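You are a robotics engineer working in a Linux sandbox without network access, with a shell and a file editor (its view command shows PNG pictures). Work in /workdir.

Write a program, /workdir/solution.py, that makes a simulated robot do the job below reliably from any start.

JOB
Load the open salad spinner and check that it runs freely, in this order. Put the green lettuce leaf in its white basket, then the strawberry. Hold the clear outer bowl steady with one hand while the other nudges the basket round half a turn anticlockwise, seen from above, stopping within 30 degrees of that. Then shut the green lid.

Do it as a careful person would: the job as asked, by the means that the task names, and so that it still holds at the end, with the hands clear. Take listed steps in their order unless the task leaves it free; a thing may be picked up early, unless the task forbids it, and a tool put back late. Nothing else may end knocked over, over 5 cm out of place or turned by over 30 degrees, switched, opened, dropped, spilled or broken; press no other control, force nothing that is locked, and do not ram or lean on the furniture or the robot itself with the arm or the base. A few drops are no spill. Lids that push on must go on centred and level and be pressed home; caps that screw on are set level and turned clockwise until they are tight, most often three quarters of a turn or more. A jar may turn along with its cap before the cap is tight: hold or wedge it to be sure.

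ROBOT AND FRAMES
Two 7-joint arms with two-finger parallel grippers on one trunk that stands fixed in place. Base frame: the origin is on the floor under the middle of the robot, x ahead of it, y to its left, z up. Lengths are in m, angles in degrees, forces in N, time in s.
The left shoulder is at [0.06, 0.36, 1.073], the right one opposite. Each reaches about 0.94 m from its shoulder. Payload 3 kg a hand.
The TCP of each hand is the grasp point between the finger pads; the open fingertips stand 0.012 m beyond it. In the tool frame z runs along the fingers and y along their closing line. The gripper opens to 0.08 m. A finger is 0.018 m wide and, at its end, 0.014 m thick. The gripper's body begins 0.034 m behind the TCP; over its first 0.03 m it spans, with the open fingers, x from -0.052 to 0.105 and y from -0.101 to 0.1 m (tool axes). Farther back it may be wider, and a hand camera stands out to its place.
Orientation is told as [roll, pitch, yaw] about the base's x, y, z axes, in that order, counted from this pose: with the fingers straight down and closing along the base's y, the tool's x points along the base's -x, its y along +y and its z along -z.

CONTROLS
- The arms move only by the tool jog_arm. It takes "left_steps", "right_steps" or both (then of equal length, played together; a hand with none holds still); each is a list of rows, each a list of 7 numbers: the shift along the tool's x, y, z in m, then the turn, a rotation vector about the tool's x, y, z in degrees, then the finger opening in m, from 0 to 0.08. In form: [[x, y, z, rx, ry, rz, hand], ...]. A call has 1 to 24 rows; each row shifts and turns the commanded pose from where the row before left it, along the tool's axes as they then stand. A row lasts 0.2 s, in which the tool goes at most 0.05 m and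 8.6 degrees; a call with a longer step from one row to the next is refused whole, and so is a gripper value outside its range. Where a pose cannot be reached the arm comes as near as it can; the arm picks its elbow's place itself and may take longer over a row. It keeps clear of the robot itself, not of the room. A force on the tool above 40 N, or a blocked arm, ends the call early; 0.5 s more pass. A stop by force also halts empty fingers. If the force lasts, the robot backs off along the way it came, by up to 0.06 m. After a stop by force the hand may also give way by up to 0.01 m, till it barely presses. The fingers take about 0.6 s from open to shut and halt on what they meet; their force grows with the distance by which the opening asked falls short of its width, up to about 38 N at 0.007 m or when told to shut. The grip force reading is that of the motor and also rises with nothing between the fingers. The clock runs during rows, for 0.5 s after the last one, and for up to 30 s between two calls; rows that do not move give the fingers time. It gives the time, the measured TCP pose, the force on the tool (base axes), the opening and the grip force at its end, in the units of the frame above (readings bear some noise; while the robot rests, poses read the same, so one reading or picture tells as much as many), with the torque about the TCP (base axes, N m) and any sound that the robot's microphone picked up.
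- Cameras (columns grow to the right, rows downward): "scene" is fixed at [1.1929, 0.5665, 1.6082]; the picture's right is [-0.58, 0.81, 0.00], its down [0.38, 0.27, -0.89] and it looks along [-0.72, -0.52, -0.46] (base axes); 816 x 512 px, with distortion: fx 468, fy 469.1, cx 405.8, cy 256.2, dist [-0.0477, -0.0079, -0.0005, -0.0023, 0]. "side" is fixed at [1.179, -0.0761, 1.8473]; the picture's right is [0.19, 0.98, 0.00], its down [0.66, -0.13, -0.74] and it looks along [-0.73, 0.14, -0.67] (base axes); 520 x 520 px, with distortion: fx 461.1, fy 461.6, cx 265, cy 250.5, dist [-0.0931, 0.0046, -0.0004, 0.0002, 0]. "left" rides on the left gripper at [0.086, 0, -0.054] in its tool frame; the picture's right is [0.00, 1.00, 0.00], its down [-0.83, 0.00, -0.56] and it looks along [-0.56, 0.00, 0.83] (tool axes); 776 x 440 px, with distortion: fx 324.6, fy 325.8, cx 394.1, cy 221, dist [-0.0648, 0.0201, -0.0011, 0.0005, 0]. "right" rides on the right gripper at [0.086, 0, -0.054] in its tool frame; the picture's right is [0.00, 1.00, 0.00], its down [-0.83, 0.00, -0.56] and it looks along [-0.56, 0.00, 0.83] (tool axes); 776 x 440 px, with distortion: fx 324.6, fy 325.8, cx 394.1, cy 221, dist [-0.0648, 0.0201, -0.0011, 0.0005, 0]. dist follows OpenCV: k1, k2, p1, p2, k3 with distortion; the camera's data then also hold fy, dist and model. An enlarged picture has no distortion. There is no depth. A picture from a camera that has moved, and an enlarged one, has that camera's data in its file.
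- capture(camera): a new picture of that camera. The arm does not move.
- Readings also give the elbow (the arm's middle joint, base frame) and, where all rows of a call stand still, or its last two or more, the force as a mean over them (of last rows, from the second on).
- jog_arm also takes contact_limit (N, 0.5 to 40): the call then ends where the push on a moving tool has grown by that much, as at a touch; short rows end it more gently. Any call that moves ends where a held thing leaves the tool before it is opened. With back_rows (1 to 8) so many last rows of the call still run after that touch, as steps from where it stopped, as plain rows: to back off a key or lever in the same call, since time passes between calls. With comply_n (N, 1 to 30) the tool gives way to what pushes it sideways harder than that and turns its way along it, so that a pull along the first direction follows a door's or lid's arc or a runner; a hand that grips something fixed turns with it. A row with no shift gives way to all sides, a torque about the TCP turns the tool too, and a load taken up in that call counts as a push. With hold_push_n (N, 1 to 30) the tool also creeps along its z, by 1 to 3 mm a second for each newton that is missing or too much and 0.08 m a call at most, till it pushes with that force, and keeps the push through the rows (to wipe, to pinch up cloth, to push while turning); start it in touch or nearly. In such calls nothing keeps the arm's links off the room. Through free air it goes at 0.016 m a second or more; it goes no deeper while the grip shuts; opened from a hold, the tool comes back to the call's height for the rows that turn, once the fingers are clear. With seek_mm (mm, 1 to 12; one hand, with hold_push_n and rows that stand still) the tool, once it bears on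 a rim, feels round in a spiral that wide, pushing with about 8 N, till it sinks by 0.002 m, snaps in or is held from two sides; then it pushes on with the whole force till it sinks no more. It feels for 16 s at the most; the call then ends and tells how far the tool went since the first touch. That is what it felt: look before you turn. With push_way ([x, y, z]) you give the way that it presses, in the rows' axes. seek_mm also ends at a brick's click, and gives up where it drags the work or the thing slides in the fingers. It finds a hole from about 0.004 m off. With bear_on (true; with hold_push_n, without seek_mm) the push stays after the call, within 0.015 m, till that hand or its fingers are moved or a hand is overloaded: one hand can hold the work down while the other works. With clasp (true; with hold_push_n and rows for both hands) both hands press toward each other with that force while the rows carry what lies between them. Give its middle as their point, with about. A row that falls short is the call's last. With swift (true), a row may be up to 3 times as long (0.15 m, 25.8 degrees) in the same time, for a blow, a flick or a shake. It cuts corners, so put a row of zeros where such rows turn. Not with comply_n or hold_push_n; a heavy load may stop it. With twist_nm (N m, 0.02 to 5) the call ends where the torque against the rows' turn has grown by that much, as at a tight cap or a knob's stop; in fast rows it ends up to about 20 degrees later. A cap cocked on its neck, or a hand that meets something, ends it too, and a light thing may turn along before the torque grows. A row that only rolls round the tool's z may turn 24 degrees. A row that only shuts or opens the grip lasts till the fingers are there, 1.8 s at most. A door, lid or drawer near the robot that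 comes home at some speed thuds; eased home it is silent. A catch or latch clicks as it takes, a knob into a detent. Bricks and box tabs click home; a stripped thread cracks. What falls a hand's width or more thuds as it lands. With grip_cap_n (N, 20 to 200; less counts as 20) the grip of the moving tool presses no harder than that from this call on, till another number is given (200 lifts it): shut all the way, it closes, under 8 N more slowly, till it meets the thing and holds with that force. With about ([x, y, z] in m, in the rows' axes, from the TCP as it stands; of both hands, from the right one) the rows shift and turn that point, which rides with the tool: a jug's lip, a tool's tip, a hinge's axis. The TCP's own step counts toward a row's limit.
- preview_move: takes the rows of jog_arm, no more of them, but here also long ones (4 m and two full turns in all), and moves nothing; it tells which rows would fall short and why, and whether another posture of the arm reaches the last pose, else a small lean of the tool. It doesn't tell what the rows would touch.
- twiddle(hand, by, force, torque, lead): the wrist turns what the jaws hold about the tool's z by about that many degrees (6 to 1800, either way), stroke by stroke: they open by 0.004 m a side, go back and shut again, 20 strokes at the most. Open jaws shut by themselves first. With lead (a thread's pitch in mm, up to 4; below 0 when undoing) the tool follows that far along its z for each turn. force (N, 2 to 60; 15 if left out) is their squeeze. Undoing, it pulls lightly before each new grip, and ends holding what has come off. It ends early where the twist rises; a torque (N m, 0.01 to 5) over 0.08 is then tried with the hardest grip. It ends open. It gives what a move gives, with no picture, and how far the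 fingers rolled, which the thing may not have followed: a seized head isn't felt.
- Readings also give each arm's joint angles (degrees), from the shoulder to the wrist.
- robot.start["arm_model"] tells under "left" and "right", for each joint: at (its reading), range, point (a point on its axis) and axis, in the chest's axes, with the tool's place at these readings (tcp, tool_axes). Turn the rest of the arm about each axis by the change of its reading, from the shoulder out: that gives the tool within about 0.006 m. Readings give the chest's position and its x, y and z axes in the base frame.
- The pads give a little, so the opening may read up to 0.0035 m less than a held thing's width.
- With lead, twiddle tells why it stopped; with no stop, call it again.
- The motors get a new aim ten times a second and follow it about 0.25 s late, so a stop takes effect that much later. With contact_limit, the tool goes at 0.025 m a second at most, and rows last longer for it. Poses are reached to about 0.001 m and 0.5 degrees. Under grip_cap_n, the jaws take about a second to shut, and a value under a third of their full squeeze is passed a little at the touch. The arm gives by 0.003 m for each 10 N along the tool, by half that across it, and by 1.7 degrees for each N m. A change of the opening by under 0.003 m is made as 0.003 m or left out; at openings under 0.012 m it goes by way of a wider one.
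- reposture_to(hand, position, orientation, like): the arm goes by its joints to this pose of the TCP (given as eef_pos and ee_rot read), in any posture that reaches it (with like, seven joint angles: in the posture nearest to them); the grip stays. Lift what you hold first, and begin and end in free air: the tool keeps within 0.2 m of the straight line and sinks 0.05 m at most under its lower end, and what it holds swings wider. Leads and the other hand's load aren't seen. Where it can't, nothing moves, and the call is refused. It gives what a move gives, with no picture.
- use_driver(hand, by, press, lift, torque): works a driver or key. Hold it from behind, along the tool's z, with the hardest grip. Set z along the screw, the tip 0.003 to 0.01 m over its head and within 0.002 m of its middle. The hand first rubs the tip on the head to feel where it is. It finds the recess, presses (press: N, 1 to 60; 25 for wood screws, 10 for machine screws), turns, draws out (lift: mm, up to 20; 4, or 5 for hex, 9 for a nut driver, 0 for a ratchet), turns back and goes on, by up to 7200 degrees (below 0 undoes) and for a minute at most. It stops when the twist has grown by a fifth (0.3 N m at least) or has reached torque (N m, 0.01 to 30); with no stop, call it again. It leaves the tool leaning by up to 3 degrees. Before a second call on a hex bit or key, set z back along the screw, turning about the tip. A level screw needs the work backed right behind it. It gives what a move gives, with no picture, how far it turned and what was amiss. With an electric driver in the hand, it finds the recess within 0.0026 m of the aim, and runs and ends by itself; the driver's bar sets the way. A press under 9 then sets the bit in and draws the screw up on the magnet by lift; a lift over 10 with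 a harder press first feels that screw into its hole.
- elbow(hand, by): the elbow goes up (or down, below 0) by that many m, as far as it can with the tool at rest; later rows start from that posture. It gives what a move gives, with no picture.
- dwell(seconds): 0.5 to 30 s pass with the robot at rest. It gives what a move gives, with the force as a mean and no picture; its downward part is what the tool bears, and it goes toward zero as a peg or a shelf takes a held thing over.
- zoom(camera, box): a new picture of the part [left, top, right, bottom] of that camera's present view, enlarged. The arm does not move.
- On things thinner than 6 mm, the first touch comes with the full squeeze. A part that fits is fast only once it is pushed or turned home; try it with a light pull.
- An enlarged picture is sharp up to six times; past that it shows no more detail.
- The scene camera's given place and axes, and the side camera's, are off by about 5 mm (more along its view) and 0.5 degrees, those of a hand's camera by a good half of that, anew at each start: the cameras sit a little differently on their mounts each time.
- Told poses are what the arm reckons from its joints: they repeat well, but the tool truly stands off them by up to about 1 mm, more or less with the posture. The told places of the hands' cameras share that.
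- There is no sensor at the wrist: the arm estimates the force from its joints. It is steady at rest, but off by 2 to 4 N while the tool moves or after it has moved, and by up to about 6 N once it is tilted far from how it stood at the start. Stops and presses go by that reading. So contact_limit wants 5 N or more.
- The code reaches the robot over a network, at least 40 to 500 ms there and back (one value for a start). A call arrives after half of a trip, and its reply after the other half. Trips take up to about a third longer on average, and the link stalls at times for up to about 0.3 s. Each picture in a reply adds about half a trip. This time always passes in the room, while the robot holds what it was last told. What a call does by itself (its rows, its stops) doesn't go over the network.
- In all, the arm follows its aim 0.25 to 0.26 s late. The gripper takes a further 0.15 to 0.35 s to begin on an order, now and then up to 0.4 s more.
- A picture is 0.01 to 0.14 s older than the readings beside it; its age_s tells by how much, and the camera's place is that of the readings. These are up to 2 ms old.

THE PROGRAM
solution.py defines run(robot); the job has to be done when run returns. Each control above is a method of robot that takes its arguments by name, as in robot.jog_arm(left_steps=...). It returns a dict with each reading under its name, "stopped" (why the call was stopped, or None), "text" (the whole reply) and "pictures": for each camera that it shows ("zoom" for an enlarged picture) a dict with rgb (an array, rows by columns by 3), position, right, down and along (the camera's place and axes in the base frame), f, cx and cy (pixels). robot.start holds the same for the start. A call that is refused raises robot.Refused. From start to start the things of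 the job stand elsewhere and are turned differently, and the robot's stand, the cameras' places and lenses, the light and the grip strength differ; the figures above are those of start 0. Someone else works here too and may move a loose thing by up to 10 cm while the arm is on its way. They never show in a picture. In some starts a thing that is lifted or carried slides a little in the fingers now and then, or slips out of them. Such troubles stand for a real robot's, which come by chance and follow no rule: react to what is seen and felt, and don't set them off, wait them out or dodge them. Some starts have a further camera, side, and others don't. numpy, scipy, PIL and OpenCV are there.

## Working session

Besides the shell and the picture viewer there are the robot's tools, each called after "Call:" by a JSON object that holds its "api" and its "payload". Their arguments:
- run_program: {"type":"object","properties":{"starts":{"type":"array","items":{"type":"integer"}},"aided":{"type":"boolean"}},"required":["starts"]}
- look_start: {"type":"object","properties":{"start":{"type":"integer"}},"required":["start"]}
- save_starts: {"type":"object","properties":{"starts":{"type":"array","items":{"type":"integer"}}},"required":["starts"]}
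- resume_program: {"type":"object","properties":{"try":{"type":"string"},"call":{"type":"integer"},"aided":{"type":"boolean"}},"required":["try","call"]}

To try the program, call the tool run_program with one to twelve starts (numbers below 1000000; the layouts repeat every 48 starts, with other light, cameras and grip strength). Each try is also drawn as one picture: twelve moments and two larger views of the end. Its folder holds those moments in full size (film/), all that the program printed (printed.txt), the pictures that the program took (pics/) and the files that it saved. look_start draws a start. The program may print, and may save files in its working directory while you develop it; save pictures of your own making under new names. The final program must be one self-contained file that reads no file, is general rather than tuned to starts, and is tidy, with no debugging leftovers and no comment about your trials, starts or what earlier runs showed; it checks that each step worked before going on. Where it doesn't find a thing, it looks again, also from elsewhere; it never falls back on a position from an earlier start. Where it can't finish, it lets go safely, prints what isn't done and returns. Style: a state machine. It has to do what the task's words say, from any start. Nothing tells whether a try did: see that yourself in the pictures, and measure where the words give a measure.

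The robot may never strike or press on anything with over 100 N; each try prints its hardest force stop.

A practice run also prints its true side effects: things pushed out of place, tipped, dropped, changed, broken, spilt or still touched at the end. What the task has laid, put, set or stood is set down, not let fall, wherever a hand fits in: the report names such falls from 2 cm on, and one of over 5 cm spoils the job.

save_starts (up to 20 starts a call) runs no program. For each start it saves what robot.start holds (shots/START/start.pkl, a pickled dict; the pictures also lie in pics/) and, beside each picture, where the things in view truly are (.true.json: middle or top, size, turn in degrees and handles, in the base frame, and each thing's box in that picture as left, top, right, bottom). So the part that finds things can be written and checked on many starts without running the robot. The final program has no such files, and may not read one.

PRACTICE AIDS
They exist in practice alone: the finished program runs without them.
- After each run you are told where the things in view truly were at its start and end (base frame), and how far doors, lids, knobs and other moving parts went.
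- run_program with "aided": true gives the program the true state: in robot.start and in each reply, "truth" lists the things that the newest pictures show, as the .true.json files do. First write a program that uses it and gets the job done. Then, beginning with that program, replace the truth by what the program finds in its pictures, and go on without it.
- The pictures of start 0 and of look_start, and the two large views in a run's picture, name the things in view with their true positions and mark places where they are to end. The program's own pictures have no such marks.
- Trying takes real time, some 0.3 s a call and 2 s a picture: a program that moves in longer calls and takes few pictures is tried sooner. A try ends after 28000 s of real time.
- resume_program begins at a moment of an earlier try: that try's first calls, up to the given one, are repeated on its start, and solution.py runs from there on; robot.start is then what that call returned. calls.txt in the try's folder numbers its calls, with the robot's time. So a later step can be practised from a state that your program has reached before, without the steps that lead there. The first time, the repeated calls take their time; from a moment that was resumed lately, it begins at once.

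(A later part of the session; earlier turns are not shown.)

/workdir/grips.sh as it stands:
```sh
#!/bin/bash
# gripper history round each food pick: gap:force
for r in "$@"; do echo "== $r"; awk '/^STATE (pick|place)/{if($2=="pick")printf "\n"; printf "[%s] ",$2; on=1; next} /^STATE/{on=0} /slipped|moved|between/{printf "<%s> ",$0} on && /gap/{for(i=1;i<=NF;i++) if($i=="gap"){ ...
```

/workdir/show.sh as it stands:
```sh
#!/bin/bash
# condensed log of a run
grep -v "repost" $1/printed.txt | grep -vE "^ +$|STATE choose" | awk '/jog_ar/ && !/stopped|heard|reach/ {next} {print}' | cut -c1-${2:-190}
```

Call:
{"api": "run_program", "payload": {"starts": [696,744,685,733,750,678,981,674], "aided": true}}

```text
start 696: the program ran to its end; ended at 373 s after 219 calls; force stops 0; side effects: none; picture: runs/063_start696/film.png
truly, at the start (base frame, m): lettuce leaf middle [0.826, -0.133, 0.904], turned 168.0 degrees; salad spinner basket top [0.617, 0.048, 0.916], turned -177.0 degrees; strawberry middle [0.536, 0.407, 0.914], turned -174.0 degrees; salad spinner middle [0.617, 0.041, 0.964], turned -177.0 degrees; salad spinner basket middle [0.617, 0.048, 0.947], turned to -0.0 degrees (shut 0.0, open 360.0); salad spinner lid middle [0.627, -0.125, 1.158], turned to 105.0 degrees (shut 0.0, open 105.0)
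truly, at the end (base frame, m): lettuce leaf middle [0.582, 0.046, 0.92], turned -140.0 degrees; salad spinner basket top [0.616, 0.048, 0.916], turned 4.0 degrees; strawberry middle [0.65, 0.064, 0.93], turned 40.0 degrees; salad spinner middle [0.617, 0.041, 0.964], turned -177.0 degrees; salad spinner basket middle [0.616, 0.048, 0.947], turned to 180.4 degrees (shut 0.0, open 360.0); salad spinner lid middle [0.616, 0.05, 1.029], turned to -0.0 degrees (shut 0.0, open 105.0)
truly, parts that move: salad spinner basket turns from 0 (shut) to 360 (open) degrees: -0 at the start, -0.2 to 180.4 on the way, 180.3 at the end; salad spinner lid turns from 0 (shut) to 105 (open) degrees: 105 at the start, -0 to 105 on the way, -0 at the end; salad spinner crank turns from 0 (shut) to 360 (open) degrees: -0 at the start, -0.1 to -0 on the way, -0.1 at the end; citrus press ram slides from -2 (shut) to 64 (open) mm: -0 at the start, -0 to -0 on the way, -0 at the end; bottle capper ram slides from -2 (shut) to 54 (open) mm: -0 at the start, -0 to -0 on the way, -0 at the end; bottle capper lever turns from 0 (shut) to 100 (open) degrees: -0 at the start, -0 to -0 on the way, -0 at the end; cutlery top drawer slides from 0 (shut) to 380 (open) mm: 0 at the start, 0 to 0 on the way, 0 at the end; salad spinner basket turns from 0 (shut) to 360 (open) degrees: 180.3 at the start, 180.3 to 180.3 on the way, 180.3 at the end
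ost at [0.6037 0.0507 1.3099] off [-0.2 -0.2  0.7] F [ 0.4  1.9 -1.9] gap 0.0619/0.0619 0.1 N 
    lid angle 0.0
STATE retire 366.6
       369.4 right repost at [ 0.6295 -0.3016  1.3761] off [ 0.3  0.9 -0.3] F [-1.4  0.4 -1.2] gap 0.0619/0.0619 0.2 N 
       371.2 right repost at [ 0.464  -0.5486  1.4316] off [0.2 0.4 0.2] F [-0.4 -0.1 -1.7] gap 0.0619/0.0619 0.0 N 
       373.1 right repost at [ 0.2376 -0.6129  1.4673] off [-0.3  0.8  0. ] F [ 2.6  0.1 -0.8] gap 0.0619/0.0619 0.1 N 
The job is done.
                                                                                                                                                                                                                                                                                                                                                                                                                                                                                                                                                                                                                                                                                                                                                                                                                                                                                                                                                                                                                                                                                                                                                                                                                                                                                                                                                                                                                                                                                                                                                                                                                                                                                                                                                                                                                                                                                                                                                                      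      
STATES survey pick place inspect pick place inspect hold nudge inspect shut check_lid retire

start 744: the program ran to its end; ended at 414 s after 221 calls; force stops 0; side effects: none; picture: runs/063_start744/film.png
truly, at the start (base frame, m): lettuce leaf middle [0.826, -0.133, 0.904], turned 168.0 degrees; salad spinner basket top [0.617, 0.048, 0.916], turned -177.0 degrees; strawberry middle [0.536, 0.407, 0.914], turned -174.0 degrees; salad spinner middle [0.617, 0.041, 0.964], turned -177.0 degrees; salad spinner basket middle [0.617, 0.048, 0.947], turned to -0.0 degrees (shut 0.0, open 360.0); salad spinner lid middle [0.627, -0.124, 1.158], turned to 105.0 degrees (shut 0.0, open 105.0); salad spinner crank middle [0.629, -0.16, 1.103], turned to -0.0 degrees (shut 0.0, open 360.0)
truly, at the end (base frame, m): salad spinner middle [0.617, 0.043, 0.964], turned -176.0 degrees; salad spinner basket middle [0.616, 0.051, 0.947], turned to 176.2 degrees (shut 0.0, open 360.0); salad spinner lid middle [0.616, 0.052, 1.029], turned to -0.0 degrees (shut 0.0, open 105.0)
truly, parts that move: salad spinner basket turns from 0 (shut) to 360 (open) degrees: -0 at the start, -0 to -0 on the way, 0 at the end; salad spinner lid turns from 0 (shut) to 105 (open) degrees: 105 at the start, -0 to 105 on the way, -0 at the end; salad spinner crank turns from 0 (shut) to 360 (open) degrees: -0 at the start, -0.1 to -0 on the way, -0.1 at the end; bottle capper ram slides from -2 (shut) to 54 (open) mm: -0 at the start, -0 to -0 on the way, -0 at the end; soda maker locking bolt slides from 0 (shut) to 22 (open) mm: 0 at the start, 0 to 0 on the way, 0 at the end; cutlery top drawer slides from 0 (shut) to 380 (open) mm: 0 at the start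, 0 to 0 on the way, 0 at the end; cutlery second drawer slides from 0 (shut) to 380 (open) mm: 0 at the start, 0 to 0 on the way, 0 at the end; salad spinner basket turns from 0 (shut) to 360 (open) degrees: -0 at the start, -0.2 to 176.2 on the way, 176.2 at the end
ost at [0.637  0.0458 1.3288] off [ 0.  -0.   0.2] F [ 1.2 -1.8  0.9] gap 0.0619/0.0622 0.1 N 
    lid angle 1.0
STATE retire 407.9
       410.2 right repost at [ 0.6445 -0.3056  1.4035] off [-0.6 -0.4  0. ] F [-0.8  2.1  1.1] gap 0.0619/0.0622 0.1 N 
       412.2 right repost at [ 0.4704 -0.5507  1.4498] off [-0.1 -0.4 -0.4] F [0.9 0.3 1.2] gap 0.0619/0.0622 0.1 N 
       414.1 right repost at [ 0.2377 -0.6139  1.4674] off [-0.2 -0.1  0.2] F [ 1.4 -0.4  1.8] gap 0.0619/0.0622 0.1 N 
The job is done.
                                                                                                                                                                                                                                                                                                                                                                                                                                                                                                                                                                                                                                                                                                                                                                                                                                                                                                                                                                                                                                                                                                                                                                                                                                                                                                                                                                                                                                                                                                                                                                                                                                                                                         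                                                                                                                                                                                                                                                                                   
STATES survey pick place inspect pick place inspect hold nudge inspect shut check_lid retire

start 685: the program ran to its end; ended at 339 s after 206 calls; force stops 0; side effects: none; picture: runs/063_start685/film.png
truly, at the start (base frame, m): lettuce leaf middle [0.805, -0.265, 0.904], turned 96.0 degrees; salad spinner basket top [0.781, -0.065, 0.916], turned -177.0 degrees; strawberry middle [0.683, 0.195, 0.914], turned 88.0 degrees; salad spinner middle [0.781, -0.072, 0.964], turned -177.0 degrees; salad spinner basket middle [0.781, -0.065, 0.947], turned to -0.0 degrees (shut 0.0, open 360.0); salad spinner lid middle [0.791, -0.237, 1.158], turned to 105.0 degrees (shut 0.0, open 105.0)
truly, at the end (base frame, m): lettuce leaf middle [0.755, -0.088, 0.92], turned -4.0 degrees; strawberry middle [0.793, -0.029, 0.93], turned 81.0 degrees; salad spinner middle [0.781, -0.068, 0.964], turned -179.0 degrees; salad spinner basket middle [0.781, -0.061, 0.947], turned to 182.8 degrees (shut 0.0, open 360.0); salad spinner lid middle [0.781, -0.059, 1.029], turned to -0.0 degrees (shut 0.0, open 105.0); food dehydrator heat dial middle [0.16, 0.816, 1.137], turned to 0.0 degrees (shut 0.0, open 180.0)
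truly, parts that move: salad spinner basket turns from 0 (shut) to 360 (open) degrees: -0 at the start, -0 to -0 on the way, -0 at the end; salad spinner lid turns from 0 (shut) to 105 (open) degrees: 105 at the start, -0 to 105 on the way, -0 at the end; salad spinner crank turns from 0 (shut) to 360 (open) degrees: -0 at the start, -0.1 to 0.2 on the way, 0.2 at the end; cutlery top drawer slides from 0 (shut) to 380 (open) mm: 0 at the start, 0 to 0 on the way, 0 at the end; cutlery second drawer slides from 0 (shut) to 380 (open) mm: 0 at the start, 0 to 0 on the way, 0 at the end; soda maker locking bolt slides from 0 (shut) to 22 (open) mm: 0 at the start, 0 to 0 on the way, 0 at the end; salad spinner basket turns from 0 (shut) to 360 (open) degrees: -0 at the start, -0 to -0 on the way, -0 at the end; salad spinner basket turns from 0 (shut) to 360 (open) degrees: -0 at the start, -0.4 to 182.1 on the way, 182.1 at the end
 [ 0.7356 -0.0635  1.3047] off [ 0.2  1.2 -1.3] F [-1.2 -0.7 -0.2] gap 0.0621/0.0620 0.0 N 
    lid angle 0.0
STATE retire 332.6
       334.3 right repost at [ 0.6729 -0.3838  1.3922] off [-0.3  0.2 -0.7] F [-0.8 -0.5 -2.2] gap 0.0621/0.0620 0.1 N 
       336.6 right repost at [ 0.4723 -0.58    1.4468] off [ 0.8  0.4 -1. ] F [-0.4 -0.5 -0.6] gap 0.0621/0.0620 0.0 N 
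       339.0 right repost at [ 0.2383 -0.6138  1.4667] off [ 0.2 -0.1 -0.6] F [-0.9  0.2  0.3] gap 0.0621/0.0620 0.0 N 
The job is done.
                                                                                                                                                                                                                                                                                                                                                                                                                                                                                                                                                                                                                                                                                                                                                                                                                                                                                                                                                                                                                                                                                                                                                                                                                                                                                                                                                                                                                                                                                                                                                                                                                                                                                                                                                                                                                                                                                                                                                                            
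STATES survey pick place inspect pick place inspect hold nudge inspect shut check_lid retire

start 733: the program ran to its end; ended at 371 s after 206 calls; force stops 0; side effects: none; picture: runs/063_start733/film.png
truly, at the start (base frame, m): lettuce leaf middle [0.805, -0.265, 0.904], turned 96.0 degrees; salad spinner basket top [0.781, -0.065, 0.916], turned -177.0 degrees; strawberry middle [0.683, 0.195, 0.914], turned 88.0 degrees; salad spinner middle [0.781, -0.072, 0.964], turned -177.0 degrees; salad spinner basket middle [0.781, -0.065, 0.947], turned to -0.0 degrees (shut 0.0, open 360.0); salad spinner lid middle [0.791, -0.238, 1.158], turned to 105.0 degrees (shut 0.0, open 105.0)
truly, at the end (base frame, m): strawberry middle [0.788, -0.033, 0.93], turned 87.0 degrees; salad spinner middle [0.779, -0.075, 0.964], turned -177.0 degrees; salad spinner basket middle [0.778, -0.068, 0.947], turned to 185.9 degrees (shut 0.0, open 360.0); salad spinner lid middle [0.778, -0.066, 1.029], turned to -0.0 degrees (shut 0.0, open 105.0); food dehydrator heat dial middle [0.16, 0.816, 1.137], turned to 0.0 degrees (shut 0.0, open 180.0)
truly, parts that move: salad spinner basket turns from 0 (shut) to 360 (open) degrees: -0 at the start, -0 to 0.7 on the way, 0.7 at the end; salad spinner lid turns from 0 (shut) to 105 (open) degrees: 105 at the start, -0 to 105 on the way, -0 at the end; salad spinner crank turns from 0 (shut) to 360 (open) degrees: -0 at the start, -0.1 to -0 on the way, -0.1 at the end; soda maker locking bolt slides from 0 (shut) to 22 (open) mm: 0 at the start, 0 to 0 on the way, 0 at the end; cutlery top drawer slides from 0 (shut) to 380 (open) mm: 0 at the start, 0 to 0 on the way, 0 at the end; cutlery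 second drawer slides from 0 (shut) to 380 (open) mm: 0 at the start, 0 to 0 on the way, 0 at the end; salad spinner basket turns from 0 (shut) to 360 (open) degrees: 0.7 at the start, 0.7 to 0.7 on the way, 0.7 at the end; salad spinner basket turns from 0 (shut) to 360 (open) degrees: 0.7 at the start, 0.6 to 185.9 on the way, 185.8 at the end
etire 363.7
       364.8 left repost at [0.2375 0.6141 1.4672] off [-0.2  0.2  0.1] F [ 0.8  1.7 -1.1] gap 0.0000/0.0000 31.3 N 
       366.5 right repost at [ 0.6734 -0.398   1.3972] off [-0.6  0.5 -0.4] F [ 0.  -0.2  1.4] gap 0.0622/0.0622 0.0 N 
       368.9 right repost at [ 0.4672 -0.5914  1.4495] off [ 0.6 -0.1  0.1] F [ 0.4 -1.3  3.5] gap 0.0622/0.0622 0.1 N 
       371.4 right repost at [ 0.2386 -0.6137  1.4667] off [ 0.9  0.3 -0.5] F [ 1.  -0.5  2.1] gap 0.0622/0.0622 0.1 N 
The job is done.
                                                                                                                                                                                                                                                                                                                                                                                                                                                                                                                                                                                                                                                                                                                                                                                                                                                                                                                                                                                                                                                                                                                                                                                                                                                                                                                                                                                                                                                                                                                                                                                                          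                                                                                                                                                                                                                                                                                                                                                                  
STATES survey pick place inspect pick place inspect hold nudge inspect shut check_lid retire

start 750: the program ran to its end; ended at 431 s after 219 calls; force stops 0; side effects: none; picture: runs/063_start750/film.png
truly, at the start (base frame, m): lettuce leaf middle [0.79, -0.352, 0.904], turned -174.0 degrees; salad spinner basket top [0.626, -0.126, 0.916], turned -177.0 degrees; strawberry middle [0.661, 0.288, 0.914], turned 158.0 degrees; salad spinner middle [0.626, -0.133, 0.964], turned -177.0 degrees; salad spinner basket middle [0.626, -0.126, 0.947], turned to 0.0 degrees (shut 0.0, open 360.0); salad spinner lid middle [0.634, -0.298, 1.158], turned to 105.0 degrees (shut 0.0, open 105.0); salad spinner crank middle [0.636, -0.334, 1.103], turned to 0.0 degrees (shut 0.0, open 360.0)
truly, at the end (base frame, m): strawberry middle [0.605, -0.132, 0.93], turned -131.0 degrees; salad spinner middle [0.625, -0.131, 0.964], turned -176.0 degrees; salad spinner basket middle [0.624, -0.123, 0.947], turned to 181.4 degrees (shut 0.0, open 360.0); salad spinner lid middle [0.624, -0.121, 1.029], turned to -0.0 degrees (shut 0.0, open 105.0); food dehydrator heat dial middle [0.16, 0.816, 1.137], turned to 0.0 degrees (shut 0.0, open 180.0)
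truly, parts that move: salad spinner basket turns from 0 (shut) to 360 (open) degrees: 0 at the start, -0.8 to 181.1 on the way, 181.1 at the end; salad spinner lid turns from 0 (shut) to 105 (open) degrees: 105 at the start, -0 to 105 on the way, -0 at the end; salad spinner crank turns from 0 (shut) to 360 (open) degrees: 0 at the start, 0 to 0 on the way, -0 at the end; food dehydrator heat dial turns from 0 (shut) to 180 (open) degrees: 0 at the start, 0 to 0 on the way, 0 at the end; citrus press ram slides from -2 (shut) to 64 (open) mm: -0 at the start, -0 to -0 on the way, -0 at the end; cutlery top drawer slides from 0 (shut) to 380 (open) mm: 0 at the start, 0 to 0 on the way, 0 at the end; cutlery second drawer slides from 0 (shut) to 380 (open) mm: 0 at the start, 0 to 0 on the way, 0 at the end; salad spinner basket turns from 0 (shut) to 360 (open) degrees: -0.4 at the start, -0.5 to -0.4 on the way, -0.5 at the end
0.261  0.22   2.693  0.411] [  12.   13.   19.   66.  -23.   90. -127.]
       425.7 right repost at [ 0.6567 -0.1268  1.3444] off [ 0.5 -0.7 -0.2] F [ 1.6 -0.4  1.3] gap 0.0619/0.0618 0.0 N 
    lid angle 1.0
STATE retire 425.7
       428.6 right repost at [ 0.5248 -0.4972  1.4209] off [-0.2 -1.1 -0.8] F [ 0.4 -0.3  0.2] gap 0.0619/0.0618 0.1 N 
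       431.1 right repost at [ 0.2376 -0.6142  1.4672] off [-0.2 -0.2 -0.1] F [ 0.6  1.  -0.1] gap 0.0619/0.0618 0.2 N 
The job is done.
                                                                                                                                                                                                                                                                                                                                                                                                                                                                                                                                                                                                                                                                                                                                                                                                                                                                                                                                                                                                                                                                                                                                                                                                                                                                                                                                                                                                                                                                                                                                                                                                                                                                                                                                                                                                                                                                                                                                                                            
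STATES survey pick seek pick seek pick place inspect pick place inspect hold nudge inspect shut check_lid retire

start 678: the program ran to its end; ended at 361 s after 200 calls; force stops 0; side effects: none; picture: runs/063_start678/film.png
truly, at the start (base frame, m): lettuce leaf middle [0.746, -0.283, 0.904], turned -88.0 degrees; salad spinner basket top [0.623, -0.04, 0.916], turned 171.0 degrees; strawberry middle [0.536, 0.235, 0.914], turned -175.0 degrees; salad spinner middle [0.622, -0.047, 0.964], turned 171.0 degrees; salad spinner basket middle [0.623, -0.04, 0.947], turned to 0.0 degrees (shut 0.0, open 360.0); salad spinner lid middle [0.597, -0.211, 1.158], turned to 105.0 degrees (shut 0.0, open 105.0)
truly, at the end (base frame, m): lettuce leaf middle [0.618, -0.027, 0.92], turned 57.0 degrees; salad spinner middle [0.62, -0.048, 0.964], turned 172.0 degrees; salad spinner basket middle [0.621, -0.041, 0.947], turned to 180.3 degrees (shut 0.0, open 360.0); salad spinner lid middle [0.621, -0.039, 1.029], turned to -0.0 degrees (shut 0.0, open 105.0); food dehydrator heat dial middle [0.11, 0.866, 1.137], turned to 0.0 degrees (shut 0.0, open 180.0)
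truly, parts that move: salad spinner basket turns from 0 (shut) to 360 (open) degrees: 0 at the start, 0 to 0.1 on the way, 0.1 at the end; salad spinner lid turns from 0 (shut) to 105 (open) degrees: 105 at the start, -0 to 105 on the way, -0 at the end; salad spinner crank turns from 0 (shut) to 360 (open) degrees: -0 at the start, -0.1 to -0 on the way, -0.1 at the end; citrus press ram slides from -2 (shut) to 64 (open) mm: -0 at the start, -0 to -0 on the way, -0 at the end; bottle capper ram slides from -2 (shut) to 54 (open) mm: -0 at the start, -0 to -0 on the way, -0 at the end; bottle capper lever turns from 0 (shut) to 100 (open) degrees: -0 at the start, -0 to -0 on the way, -0 at the end; cutlery top drawer slides from 0 (shut) to 380 (open) mm: 0 at the start, 0 to 0 on the way, 0 at the end; salad spinner basket turns from 0 (shut) to 360 (open) degrees: 0.1 at the start, -0.5 to 180.3 on the way, 180.3 at the end
retire 354.4
       355.6 left repost at [0.2371 0.6141 1.4671] off [-0.3  0.1  0. ] F [-0.1  0.7  0.7] gap 0.0000/0.0000 8.1 N 
       357.2 right repost at [ 0.5337 -0.2144  1.441 ] off [-0.   0.   0.3] F [ 0.6 -1.3 -1. ] gap 0.0619/0.0620 0.0 N 
       358.9 right repost at [ 0.4009 -0.4295  1.5005] off [-0.  -1.1  0.3] F [ 0.4 -0.2 -0.6] gap 0.0619/0.0620 0.0 N 
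       360.6 right repost at [ 0.2382 -0.6143  1.4669] off [ 0.3 -0.5 -0.3] F [ 1.6 -0.7  0.2] gap 0.0619/0.0620 0.1 N 
The job is done.
                                                                                                                                                                                                                                                                                                                                                                                                                                                                                                                                                                                                                                                                                                                                                                                                                                                                                                                                                                                                                                                                                                                                                                                                                                                                                                                                                                                                                                                                                                                                                                                                                                                                                                                                                                                                                                                                                                                                                                            
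STATES survey pick place inspect pick place inspect hold nudge inspect shut check_lid retire

start 981: the program ran to its end; ended at 444 s after 226 calls; force stops 0; side effects: none; picture: runs/063_start981/film.png
truly, at the start (base frame, m): lettuce leaf middle [0.733, -0.27, 0.904], turned -46.0 degrees; salad spinner basket top [0.655, 0.193, 0.916], turned 9.0 degrees; strawberry middle [0.741, 0.407, 0.914], turned 150.0 degrees; salad spinner middle [0.654, 0.2, 0.964], turned 9.0 degrees; salad spinner basket middle [0.655, 0.193, 0.947], turned to -0.0 degrees (shut 0.0, open 360.0); salad spinner lid middle [0.628, 0.364, 1.158], turned to 105.0 degrees (shut 0.0, open 105.0)
truly, at the end (base frame, m): strawberry middle [0.673, 0.177, 0.929], turned -129.0 degrees; salad spinner middle [0.654, 0.199, 0.964], turned 9.0 degrees; salad spinner basket middle [0.655, 0.192, 0.947], turned to 179.8 degrees (shut 0.0, open 360.0); salad spinner lid middle [0.655, 0.19, 1.029], turned to -0.0 degrees (shut 0.0, open 105.0)
truly, parts that move: salad spinner basket turns from 0 (shut) to 360 (open) degrees: -0 at the start, -0 to -0 on the way, -0 at the end; salad spinner lid turns from 0 (shut) to 105 (open) degrees: 105 at the start, -0 to 105 on the way, -0 at the end; salad spinner crank turns from 0 (shut) to 360 (open) degrees: -0 at the start, -0 to -0 on the way, -0 at the end; cutlery top drawer slides from 0 (shut) to 380 (open) mm: 0 at the start, 0 to 0 on the way, 0 at the end; cutlery second drawer slides from 0 (shut) to 380 (open) mm: 0 at the start, 0 to 0 on the way, 0 at the end; salad spinner basket turns from 0 (shut) to 360 (open) degrees: -0 at the start, -0.3 to 179.8 on the way, 179.8 at the end; salad spinner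 basket turns from 0 (shut) to 360 (open) degrees: -0 at the start, -0 to -0 on the way, -0 at the end; salad spinner basket turns from 0 (shut) to 360 (open) degrees: 179.8 at the start, 179.7 to 179.8 on the way, 179.8 at the end
3. 109.]
       438.9 left repost at [0.6433 0.1761 1.3109] off [-0.3  0.2  0.4] F [-1.3  2.7 -2.1] gap 0.0620/0.0620 0.1 N 
    lid angle 3.0000000000000004
STATE retire 438.9
       442.1 left repost at [0.5104 0.5017 1.403 ] off [ 0.1  0.  -0. ] F [-0.2  1.6 -1.3] gap 0.0620/0.0620 0.0 N 
       444.4 left repost at [0.2378 0.6134 1.4671] off [ 0.  -0.5 -0. ] F [-0.2  1.7 -0.5] gap 0.0620/0.0620 0.0 N 
The job is done.
                                                                                                                                                                                                                                                                                                                                                                                                                                                                                                                                                                                                                                                                                                                                                                                                                                                                                                                                                                                                                                                                                                                                                                                                                                                                                                                                                                                                                                                                                                                                                                                                                                                                                                                                                                                                              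                                                                                                                                                              
STATES survey pick place inspect pick seek pick seek pick seek pick seek pick recover survey pick recover survey pick place inspect hold nudge inspect shut check_lid retire

start 674: the program ran to its end; ended at 414 s after 188 calls; force stops 0; side effects: none; picture: runs/063_start674/film.png
truly, at the start (base frame, m): lettuce leaf middle [0.543, -0.353, 0.904], turned -79.0 degrees; salad spinner basket top [0.653, 0.162, 0.916], turned 116.0 degrees; strawberry middle [0.583, 0.387, 0.914], turned 49.0 degrees; salad spinner middle [0.646, 0.159, 0.964], turned 116.0 degrees; salad spinner basket middle [0.653, 0.162, 0.947], turned to -0.0 degrees (shut 0.0, open 360.0); salad spinner lid middle [0.498, 0.086, 1.158], turned to 105.0 degrees (shut 0.0, open 105.0); salad spinner crank middle [0.466, 0.07, 1.103], turned to -0.0 degrees (shut 0.0, open 360.0)
truly, at the end (base frame, m): lettuce leaf middle [0.672, 0.194, 0.92], turned -101.0 degrees; strawberry middle [0.685, 0.144, 0.93], turned -44.0 degrees; salad spinner middle [0.649, 0.163, 0.964], turned 115.0 degrees; salad spinner basket middle [0.656, 0.166, 0.947], turned to 181.8 degrees (shut 0.0, open 360.0); salad spinner lid middle [0.658, 0.167, 1.029], turned to -0.0 degrees (shut 0.0, open 105.0)
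truly, parts that move: salad spinner basket turns from 0 (shut) to 360 (open) degrees: -0 at the start, -0.1 to -0 on the way, -0.1 at the end; salad spinner lid turns from 0 (shut) to 105 (open) degrees: 105 at the start, -0 to 105 on the way, -0 at the end; salad spinner crank turns from 0 (shut) to 360 (open) degrees: -0 at the start, -0.1 to -0 on the way, -0 at the end; cutlery top drawer slides from 0 (shut) to 380 (open) mm: 0 at the start, 0 to 0 on the way, 0 at the end; cutlery second drawer slides from 0 (shut) to 380 (open) mm: 0 at the start, 0 to 0 on the way, 0 at the end; salad spinner basket turns from 0 (shut) to 360 (open) degrees: -0.1 at the start, -0.1 to 181.1 on the way, 181.1 at the end; salad spinner basket turns from 0 (shut) to 360 (open) degrees: -0.1 at the start, -0.2 to 181.4 on the way, 181.1 at the end; salad spinner basket turns from 0 (shut) to 360 (open) degrees: 181.7 at the start, 181.7 to 181.7 on the way, 181.7 at the end
.8 left repost at [0.6484 0.1899 1.3251] off [-0.1  0.3 -0.1] F [1.7 1.1 2.2] gap 0.0618/0.0619 0.0 N 
    lid angle 1.0
STATE retire 407.8
       410.6 left repost at [0.5064 0.5085 1.4155] off [-0.3  0.8 -0.2] F [ 3.9  0.1 -1. ] gap 0.0618/0.0619 0.0 N 
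       412.9 left repost at [0.2369 0.6137 1.4675] off [-0.7 -0.4  0.4] F [0.2 0.6 1.5] gap 0.0618/0.0619 0.1 N 
       414.0 right repost at [ 0.2384 -0.6135  1.4669] off [ 0.3  0.2 -0.3] F [-0.6 -0.3 -0.2] gap 0.0147/0.0149 0.0 N 
The job is done.
                                                                                                                                                                                                                                                                                                                                                                                                                                                                                                                                                                                                                                                                                                                                                                                                                                                                                                                                                                                                                                                                                                                                                                                                                                                                                                                                                                                                                                                                                                                                                                                                                                                                                                                                                                                                                                                                                                                                                                            
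STATES survey pick place inspect pick place inspect hold nudge inspect shut check_lid retire
```

```bash
cd /workdir; python t57.py | grep "^063"; ./grips.sh runs/063_* | cut -c1-400; ./show.sh runs/063_start981 | sed -n '/STATE inspect/,/STATE hold/p' | grep -v "plan looking\|ring score\|spinner \[" | cut -c1-170 | head -80
```

```text
063_start750   pitch  14 askew   20 tcp  13.1 corner  18.6 fw.b -0.94 first 41.4 gap 40.9 True
063_start981   pitch  18 askew   -7 tcp   2.5 corner  -2.5 fw.b  0.99 first 53.7 gap 42.5 True
063_start678   pitch  32 askew   29 tcp   2.1 corner   0.8 fw.b  0.87 first 42.7 gap 41.3 True
063_start685   pitch  32 askew   22 tcp   8.0 corner   9.4 fw.b -0.93 first 41.5 gap 41.0 True
063_start733   pitch  32 askew   20 tcp   6.5 corner   7.9 fw.b -0.94 first 41.3 gap 40.7 True
063_start674   pitch  34 askew  -12 tcp  -0.7 corner  -1.6 fw.b  0.98 first 41.4 gap 40.9 True
063_start744   pitch  51 askew  -23 tcp   8.6 corner   5.6 fw.b -0.92 first 41.4 gap 41.0 True
063_start696   pitch  51 askew  -26 tcp   9.3 corner   6.3 fw.b -0.90 first 55.0 gap 40.9 True
== runs/063_start674

[pick] 41.4:0.6 46.2:0.1 43.3:0.1 40.9:1.0 40.9:1.5 [place] r40.9:1.3 r40.9:1.4 r40.9:1.5 r40.9:1.5 r40.9:1.6 40.9:1.4 
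[pick] 29.7:0.3 34.8:0.0 31.7:0.1 29.0:1.1 34.1:0.0 31.0:0.0 28.6:1.5 28.6:2.5 [place] r28.6:1.9 r28.6:1.9 r28.6:2.3 28.6:1.9 40.7:0.0 40.7:0.1 
== runs/063_start678

[pick] 42.7:0.3 47.6:0.2 44.4:0.1 42.0:0.7 46.9:0.1 43.7:0.1 41.3:1.9 41.3:1.8 [place] r41.3:2.1 r41.3:1.5 r41.3:1.5 r41.3:2.2 r41.3:2.0 r41.3:1.1 r41.3:1.7 r41.3:1.4 r41.3:1.4 41.3:1.4 
[pick] 29.4:0.3 34.3:0.0 31.5:0.0 28.7:1.3 28.7:1.8 [place] r28.7:1.7 r28.7:1.3 28.7:1.6 40.6:0.0 40.6:0.0 
== runs/063_start685

[pick] 41.5:1.2 46.4:0.1 43.3:0.0 41.0:1.4 41.0:1.3 [place] r41.0:0.4 r41.0:1.2 r41.0:0.8 r41.0:0.9 r41.0:1.3 r41.0:1.2 r41.0:1.3 41.0:0.9 
[pick] 28.9:0.9 33.8:0.1 30.9:0.1 28.7:1.6 28.7:1.3 [place] r28.4:0.8 r28.4:1.0 28.4:1.2 40.5:0.1 40.5:0.1 
== runs/063_start696

[pick] 42.1:0.6 47.1:0.1 44.1:0.1 41.4:0.8 46.4:0.1 43.5:0.0 40.9:1.8 40.9:1.3 [place] r40.9:1.5 r40.9:1.5 r40.9:1.5 r40.9:2.0 r40.9:1.7 40.9:1.0 
[pick] 28.4:1.5 28.4:0.9 [place] r28.4:1.3 r28.4:0.9 28.4:1.0 40.4:0.0 40.4:0.0 
== runs/063_start733

[pick] 41.3:1.2 46.3:0.0 43.3:0.0 40.7:2.2 40.7:1.6 [place] r40.7:1.8 r40.7:1.8 r40.7:1.7 r40.7:1.4 r40.7:1.7 r40.7:1.9 40.7:1.9 
[pick] 29.5:0.4 34.5:0.0 31.5:0.0 28.9:1.6 28.9:2.2 [place] r28.9:2.0 r28.9:1.5 28.9:1.8 40.9:0.1 40.9:0.1 
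== runs/063_start744

[pick] 41.4:0.6 46.4:0.1 43.3:0.0 41.0:1.7 41.0:1.7 [place] r41.0:1.4 r41.0:1.0 r41.0:1.3 r41.0:1.4 r41.0:1.5 r41.0:1.2 r41.0:1.0 41.0:0.9 
[pick] 28.9:0.3 33.8:0.0 31.2:0.0 28.5:1.0 33.4:0.0 30.4:0.1 28.1:1.6 28.1:1.6 [place] r28.1:1.2 r28.1:1.5 28.1:1.6 40.3:0.0 40.3:0.1 
== runs/063_start750

[pick] 
[pick] 
[pick] 41.4:0.7 46.4:0.1 43.5:0.1 40.9:1.9 40.9:2.0 [place] r40.9:1.9 r40.9:2.2 r40.9:1.9 40.9:2.3 
[pick] 29.2:0.6 34.2:0.0 31.3:0.0 28.8:1.7 28.8:1.6 [place] r28.8:1.3 r28.8:1.7 28.8:1.4 40.7:0.0 40.7:0.1 
== runs/063_start981

[pick] 43.0:0.5 48.0:0.0 45.0:0.1 42.5:1.6 42.5:1.7 [place] r42.5:1.5 r42.5:1.0 r42.5:1.1 42.5:1.3 
[pick] 
[pick] 
[pick] 
[pick] 
[pick] 
[pick] <pick: the strawberry has been moved> 
[pick] 30.2:0.3 35.2:0.0 32.3:0.1 29.5:1.2 29.5:1.2 [place] r29.5:1.0 r29.5:0.9 r29.5:0.7 r29.5:1.6 r29.5:1.1 29.5:1.1 41.5:0.1 41.5:0.0 
STATE inspect 94.0
        truth leaf ([0.687, 0.184, 0.92], 168.0, 0)
    lid score 0.37
    contents ['1.06', '0.00'] turned 0 true 0.0
STATE pick 96.3
    plan grasping left cost 7.73 fault 0.0048 [ 2.423  0.98  -0.209  0.    -0.014 -0.007  0.05 ] [ -70.   53.   59.  101. -155.  -15.  -95.]
    plan grasping right cost 6.19 fault 0.1547 [ 0.081 -0.926  0.195  0.    -0.02  -0.003  0.032] [ 65.  73. -37.  42.  -4.  21.  59.]
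pick: the strawberry seems out of reach
STATE seek 96.3
    lid score 0.37
    contents ['1.06', '0.00'] turned 0 true 0.0
    food strawberry [0.74   0.4079] 0 w 0.99 eyes 1 ERR [-1.   0.9] -60
STATE pick 104.7
    plan grasping left cost 6.76 fault 0.0074 [ 2.482  1.039 -0.113  0.    -0.042 -0.025  0.018] [-91.  59.  75. 135.  -4.  -5. 107.]
    plan grasping right cost 5.46 fault 0.1513 [ 1.126 -0.773 -0.024  0.    -0.034  0.044  0.034] [ 45.  66.  12.  45.   1.  19. -19.]
pick: the strawberry seems out of reach
STATE seek 104.7
    lid score 0.38
    contents ['1.06', '0.00'] turned 0 true 0.0
    food strawberry [0.741  0.4082] 0 w 0.88 eyes 1 ERR [0.  1.2] -60
STATE pick 114.5
    plan grasping left cost 7.16 fault 0.0049 [ 2.339  0.972 -0.207  0.    -0.007 -0.009  0.011] [ -73.   49.   59.  101. -154.  -24.  -97.]
    plan grasping right cost 4.29 fault 0.1487 [-2.325  0.694  0.07   0.     0.01  -0.003  0.029] [  57.   63.  -13.   51.    7.   20. -177.]
pick: the strawberry seems out of reach
STATE seek 114.5
    lid score 0.32
    contents ['1.06', '0.00'] turned 0 true 0.0
    food strawberry [0.7406 0.4081] 0 w 0.90 eyes 1 ERR [-0.4  1.1] -60
STATE pick 124.2
    plan grasping left cost 10.64 fault 0.0058 [ 1.825  1.032 -0.206  0.     0.002  0.03   0.041] [  0.  24. -24. 112.  79.  72.  43.]
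    plan grasping right cost 5.23 fault 0.1491 [ 0.737 -0.742 -0.167  0.    -0.012  0.017  0.02 ] [ 60.  68. -20.  43.  -4.  25.  22.]
pick: the strawberry seems out of reach
STATE seek 124.2
    lid score 0.34
    contents ['1.07', '0.00'] turned 0 true 0.0
    food strawberry [0.7403 0.4084] 0 w 0.99 eyes 1 ERR [-0.7  1.4] -60
STATE pick 134.5
    plan grasping left cost 8.38 fault 0.0037 [ 2.352  1.006 -0.209  0.     0.009 -0.048  0.01 ] [-89.  54.  77. 129.  -4.   2. 109.]
    plan placing left cost 1.58 fault 0.0006 [-2.123  0.13  -0.301 -0.001  0.003  0.959] [-19.  23.  45.  93. -25.  89. -90.]
    plan grasping right cost 6.05 fault 0.1436 [ 0.345 -1.019 -0.038  0.     0.048  0.011  0.01 ] [ 73.  85. -60.  33.  15.  32.  55.]
    POSTURE asked [-25.  -0.   5.  66.  -6. 100. -40.] got [-13.  -0.  -7.  66.  -5. 100. -39.]
    food strawberry [0.741  0.4055] 60 w 0.97 eyes 1 ERR [-0.  -1.5] 0
    plan grasping left cost 10.49 fault 0.0038 [-0.322  0.392 -0.208  0.     0.014  0.024  0.027] [-59.  86. 101.  74. -64. 102.  65.]
    POSTURE asked [-80.  57.  99.  79. -21.  62.  67.] got [-81.  50.  93.  80. -12.  61.  62.]
    food strawberry [0.7418 0.4059] 60 w 0.94 eyes 1 ERR [ 0.8 -1.1] 0
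    plan grasping left cost 9.58 fault 0.0039 [-0.256  0.399 -0.175  0.     0.006 -0.007  0.008] [-50.  83. 101.  61. -64. 105.  66.]
    food strawberry [0.7419 0.4062] 60 w 0.92 eyes 1 ERR [ 0.9 -0.8] 0
    plan grasping left cost 9.98 fault 0.0038 [-0.336  0.383 -0.209  0.     0.018  0.016  0.027] [-58.  86. 102.  74. -64. 103.  65.]
    food strawberry [0.7417 0.4056] 60 w 0.94 eyes 1 ERR [ 0.7 -1.4] 0
    plan grasping left cost 9.69 fault 0.0039 [-0.267  0.399 -0.181  0.     0.014  0.015  0.005] [-56.  84. 102.  69. -63. 105.  67.]
pick: the plan does not settle
STATE recover 189.4
STATE survey 189.4
    spinner score 0.88
    food strawberry [0.7417 0.4058] 55 w 3.06 eyes 3 ERR [ 0.7 -1.2] -5
STATE pick 189.4
    plan grasping left cost 9.94 fault 0.0021 [ 3.319 -0.443  0.014  0.    -0.042 -0.01   0.004] [-54.  83. 103.  69. -62. 106. -91.]
    plan placing left cost 1.56 fault 0.0006 [-2.314  0.119 -0.292  0.     0.003  0.96 ] [ -14.   19.   38.   95.  -24.   84. -102.]
    plan grasping right cost 6.91 fault 0.1501 [-0.337 -0.732  0.169  0.     0.044 -0.025  0.027] [46. 87.  5.  8. -2. 42.  6.]
    food strawberry [0.7388 0.4035] 55 w 0.95 eyes 1 ERR [-2.2 -3.5] -5
    plan grasping left cost 9.63 fault 0.0025 [ 3.312 -0.453  0.01   0.    -0.036 -0.013  0.002] [-54.  84. 103.  69. -62. 106. -92.]
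        truth strawberry ([0.656, 0.465, 0.914], 142.0, 44)
    food strawberry [0.6503 0.4612] 70 w 0.95 eyes 1 ERR [-5.7 -3.8] 18
pick: the strawberry has been moved
STATE recover 220.2
STATE survey 224.0
    spinner score 1.13
    food strawberry [0.6526 0.4625] 60 w 1.61 eyes 2 ERR [-3.4 -2.5] 8
STATE pick 224.0
    plan grasping left cost 2.88 fault 0.0000 [ 3.412 -0.31   0.096  0.    -0.001 -0.026  0.006] [-89.  60.  90. 109. -44.  75. -90.]
    plan placing left cost 1.52 fault 0.0004 [-2.057  0.122 -0.3    0.     0.003  0.959] [-10.  20.  34.  92. -19.  88. -90.]
    food strawberry [0.6525 0.4626] 60 w 0.94 eyes 1 ERR [-3.5 -2.4] 8
    plan grasping left cost 2.66 fault 0.0000 [ 3.412 -0.31   0.096  0.    -0.001 -0.026  0.006] [-89.  61.  91. 109. -45.  76. -89.]
    food strawberry [0.6528 0.462 ] 60 w 0.99 eyes 1 ERR [-3.2 -3. ] 8
        forces 1.2 1.7 1.5 1.3 1.1
STATE place 275.6
        truth strawberry ([0.525, 0.241, 1.241], 101.0, 77)
        truth strawberry ([0.633, 0.208, 1.069], 161.0, 74)
    plan placing left cost 1.07 fault 0.0004 [-2.057  0.122 -0.3    0.     0.003  0.959] [ -9.  20.  32.  93. -18.  88. -90.]
        truth strawberry ([0.631, 0.207, 0.954], 161.0, 74)
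```

```bash
cd /workdir && python build.py final && cp solution.py tmp/final_064.py && rm -rf tmp/src_064 && cp -r src tmp/src_064 && awk 'length>120' solution.py | wc -l; grep -n "dev_\|truth\|open(\|pickle\|# dev" solution.py; python -m pyflakes solution.py 2>&1 | head; grep -n "print(" solution.py; sed -n 76,217p src/b_vision.py
```

```text
1537 lines
0
python3.13: No module named pyflakes
1098:                print(f"{state.__name__}: {trouble}")
1102:        print("Not done: " + ", ".join(undone) + "." if undone else "The job is done.")
1358:            print(f"pick: the {food.name} seems out of reach")
def mount_error(picture, position, rot):
    """How far a hand's camera sits from its told place (tool axes), from the look of the open fingers."""
    view = View(picture)
    along = np.linspace(0, 1, 10)[:, None, None]
    edge = (PAD_EDGES[:, 0] + along * np.diff(PAD_EDGES, axis=1)[:, 0]).reshape(-1, 3)
    way = np.tile(unit(np.diff(PAD_EDGES, axis=1)[:, 0]), (10, 1))
    points, tangents = (np.r_[v, v * (1, -1, 1)] for v in (edge, way))
    side = np.sign(points[:, 1:2])

    def score(shifts):
        pixels, normal = view.across(position + (points - shifts[:, None]) @ rot.T, tangents @ rot.T)
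        step = (view.sample(view.light, pixels + 1.2 * side * normal)
                - view.sample(view.light, pixels - 1.2 * side * normal))
        return np.tanh(step / 0.6).mean(1)

    rough, _ = climb(score, np.zeros(3), [0.009] * 3, 1, count=31)
    shift, value = climb(score, rough, [0.0008] * 3, 3)
    return shift if value > 0.45 else np.zeros(3)


def ring_score(view, centres, width=0.0038):
    """How well a thin white ring shows round each of these axes."""
    a = np.linspace(0, 2 * np.pi, 72, endpoint=False)
    points = centres[:, None] + RING_R * heading(a) + RING_Z * Z
    pixels, normal = view.across(points, heading(a + np.pi / 2))
    aside = normal * view.pixels_for(width, points)
    on, before, after = (view.sample(view.light, pixels + k * aside) for k in (0, -1, 1))
    return (np.tanh((on - np.maximum(before, after)) / 0.25).clip(0) * view.shows(pixels)).mean(1)


def lid_score(view, centres, facings, angles, width=0.004):
    """How well the edge of a green disc shows, for each of these places of the lid."""
    hinge, radial, lateral, top = (v[..., None, :] for v in lid_frame(centres, facings, angles))
    a = np.linspace(0.25, 2 * np.pi - 0.25, 48)[:, None]
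    middle, out = hinge + HINGE_R * radial, np.cos(a) * radial + np.sin(a) * lateral
    sight = middle + LID_R * out - view.position
    face = -np.sign((sight * out).sum(-1) * (sight * top).sum(-1))[..., None]
    points = middle + LID_R * out + face * LID_HALF * top
    pixels, normal = view.across(points, np.cos(a) * lateral - np.sin(a) * radial)
    normal *= np.sign(((pixels - view.project(middle)) * normal).sum(-1))[..., None]
    score = 0
    for k in (0.5, 1.0):
        aside = k * normal * view.pixels_for(width, points)
        score = score + view.sample(view.green, pixels - aside) - view.sample(view.green, pixels + aside)
    return (score / 2 * view.shows(pixels)).mean(-1)


def fit_spinner(views, guess, span, swing):
    """The spinner's place near a guess that suits the pictures best, and its score."""
    def score(tried, width):
        centres = tried * (1, 1, 0)
        return sum((0.5 if view.fixed else 1.0) * (lid_score(view, centres, tried[:, 2], guess.lid, width)
                                                   + 2 * ring_score(view, centres)) for view in views)

    best, _ = climb(lambda t: score(t, span / 2), [*guess.centre[:2], guess.facing], [span, span, swing], 2)
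    best, value = climb(lambda t: score(t, 0.004), best, [span / 3, span / 3, swing / 3], 3)
    return Spinner(best * (1, 1, 0), wrap(best[2]), guess.lid), value


def lid_angle(views, spinner):
    """How far the lid stands open."""
    angles = np.linspace(0, LID_OPEN, 106)
    return angles[np.argmax(sum(lid_score(view, spinner.centre, spinner.facing, angles) for view in views))]


def find_spinner(views, known=None):
    """Search for the spinner: wide open anywhere, or with its lid moved where it is known.  Gives it with its score."""
    hinge, radial, _, _ = lid_frame(np.zeros(3), 0.0, LID_OPEN)
    setback, _, height = hinge + HINGE_R * radial
    middles = grid(np.arange(0.1, 1.2, 0.02), np.arange(-1.0, 1.0, 0.02), [height])
    votes = sum(view.sample(view.green, view.project(middles)) * view.shows(view.project(middles)) for view in views)
    middles = middles[votes >= min(0.5 * votes.max(), 1.5)][:1500]
    facings = np.tile(np.linspace(-np.pi, np.pi, 30, endpoint=False), len(middles))
    centres = np.repeat(middles, 30, 0) * (1, 1, 0) - setback * heading(facings)
    scores = sum(lid_score(view, centres, facings, LID_OPEN, 0.025) for view in views)
    fits = []
    for lid, doubt in ((known.lid, 0.0), (lid_angle(views, known), 0.1)) if known else ():
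        spinner, score = fit_spinner(views, replace(known, lid=lid), 0.012, rad(4))
        fits.append((spinner, score - doubt))
    for _ in range(4):
        i = np.argmax(scores)
        fits.append(fit_spinner(views, Spinner(centres[i], facings[i]), 0.03, rad(10)))
        scores[norm(centres - centres[i]) < 0.06] = -np.inf
    return max(fits, key=lambda fit: fit[1])


def centre_on_ring(view, spinner):
    """The spinner with its axis set right from a close picture, or None where the ring does not show there."""
    def score(tried):
        return ring_score(view, np.c_[tried, np.zeros(len(tried))])

    rough, _ = climb(score, spinner.centre[:2], [0.018] * 2, 1, count=25)
    best, value = climb(score, rough, [0.002] * 2, 3)
    dev_print("    ring score %.2f" % value)  # dev
    if value > 0.15 and norm(best - spinner.centre[:2]) < 0.015:
        return replace(spinner, centre=np.r_[best, 0])
    return None


def face_by_lid(view, spinner):
    """The spinner with its facing set right from a close picture, or None where the lid's edge does not show there."""
    (facing,), value = climb(lambda tried: lid_score(view, spinner.centre, tried[:, 0], spinner.lid),
                             [spinner.facing], [rad(5)], 2, count=21)
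    dev_print("    lid score %.2f" % value)  # dev
    return replace(spinner, facing=facing) if value > 0.1 else None


@dataclass(frozen=True)
class Sighting:
    position: np.ndarray
    axis: float                       # the direction of the thing's length
    weight: float = 1.0
    axis_known: bool = True           # a strawberry's shows only from close by
    eyes: int = 1                     # from how many places it was seen


def hidden_by_lid(view, spinner):
    mask = np.zeros(view.light.shape, np.uint8)
    for part in spinner.outlines():
        part = part[(part - view.position) @ view.axes[2] > 0.01]
        if len(part) > 2:
            cv2.fillConvexPoly(mask, cv2.convexHull(view.project(part).astype(np.int32)), 1)
    return mask > 0


def berry_axis(view, position, pixels):
    """Which way a lying strawberry's crown points, by the outline of its red pixels and by the sepals near them."""
    axes, ways = rad(np.arange(0, 360, 5.0)), heading(np.linspace(0, 2 * np.pi, 24, endpoint=False))
    body = (BERRY_PROFILE[:, :1, None] * X + BERRY_PROFILE[:, 1:, None] * np.roll(ways, 1, 1)).reshape(-1, 3)
    scale = 1000 * (position - view.position) @ view.axes[2] / view.focal[0]      # millimetres to a pixel
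    outlines = view.project(position + body @ turn(Z, axes).swapaxes(1, 2))
    waves = np.fft.rfft((pixels @ ways[:, :2].T).max(0) - (outlines @ ways[:, :2].T).max(1))
    waves[:, :2] = 0                  # size and place do not count
    misfit = np.abs(np.fft.irfft(waves)).mean(1)
    sepals = np.argwhere(cv2.erode(view.sepals.astype(np.uint8), np.ones((2, 2))))[:, ::-1] - 0.5
    sepals = sepals[norm(sepals - view.project(position)) * scale < 26]
    if len(sepals):
        crowns = view.project(position + BERRY_CROWN * heading(axes))
        misfit += 0.1 * min(len(sepals) * scale ** 2 / 80, 1) * norm(crowns - np.median(sepals, 0))
    return axes[np.argmin(misfit)]
```

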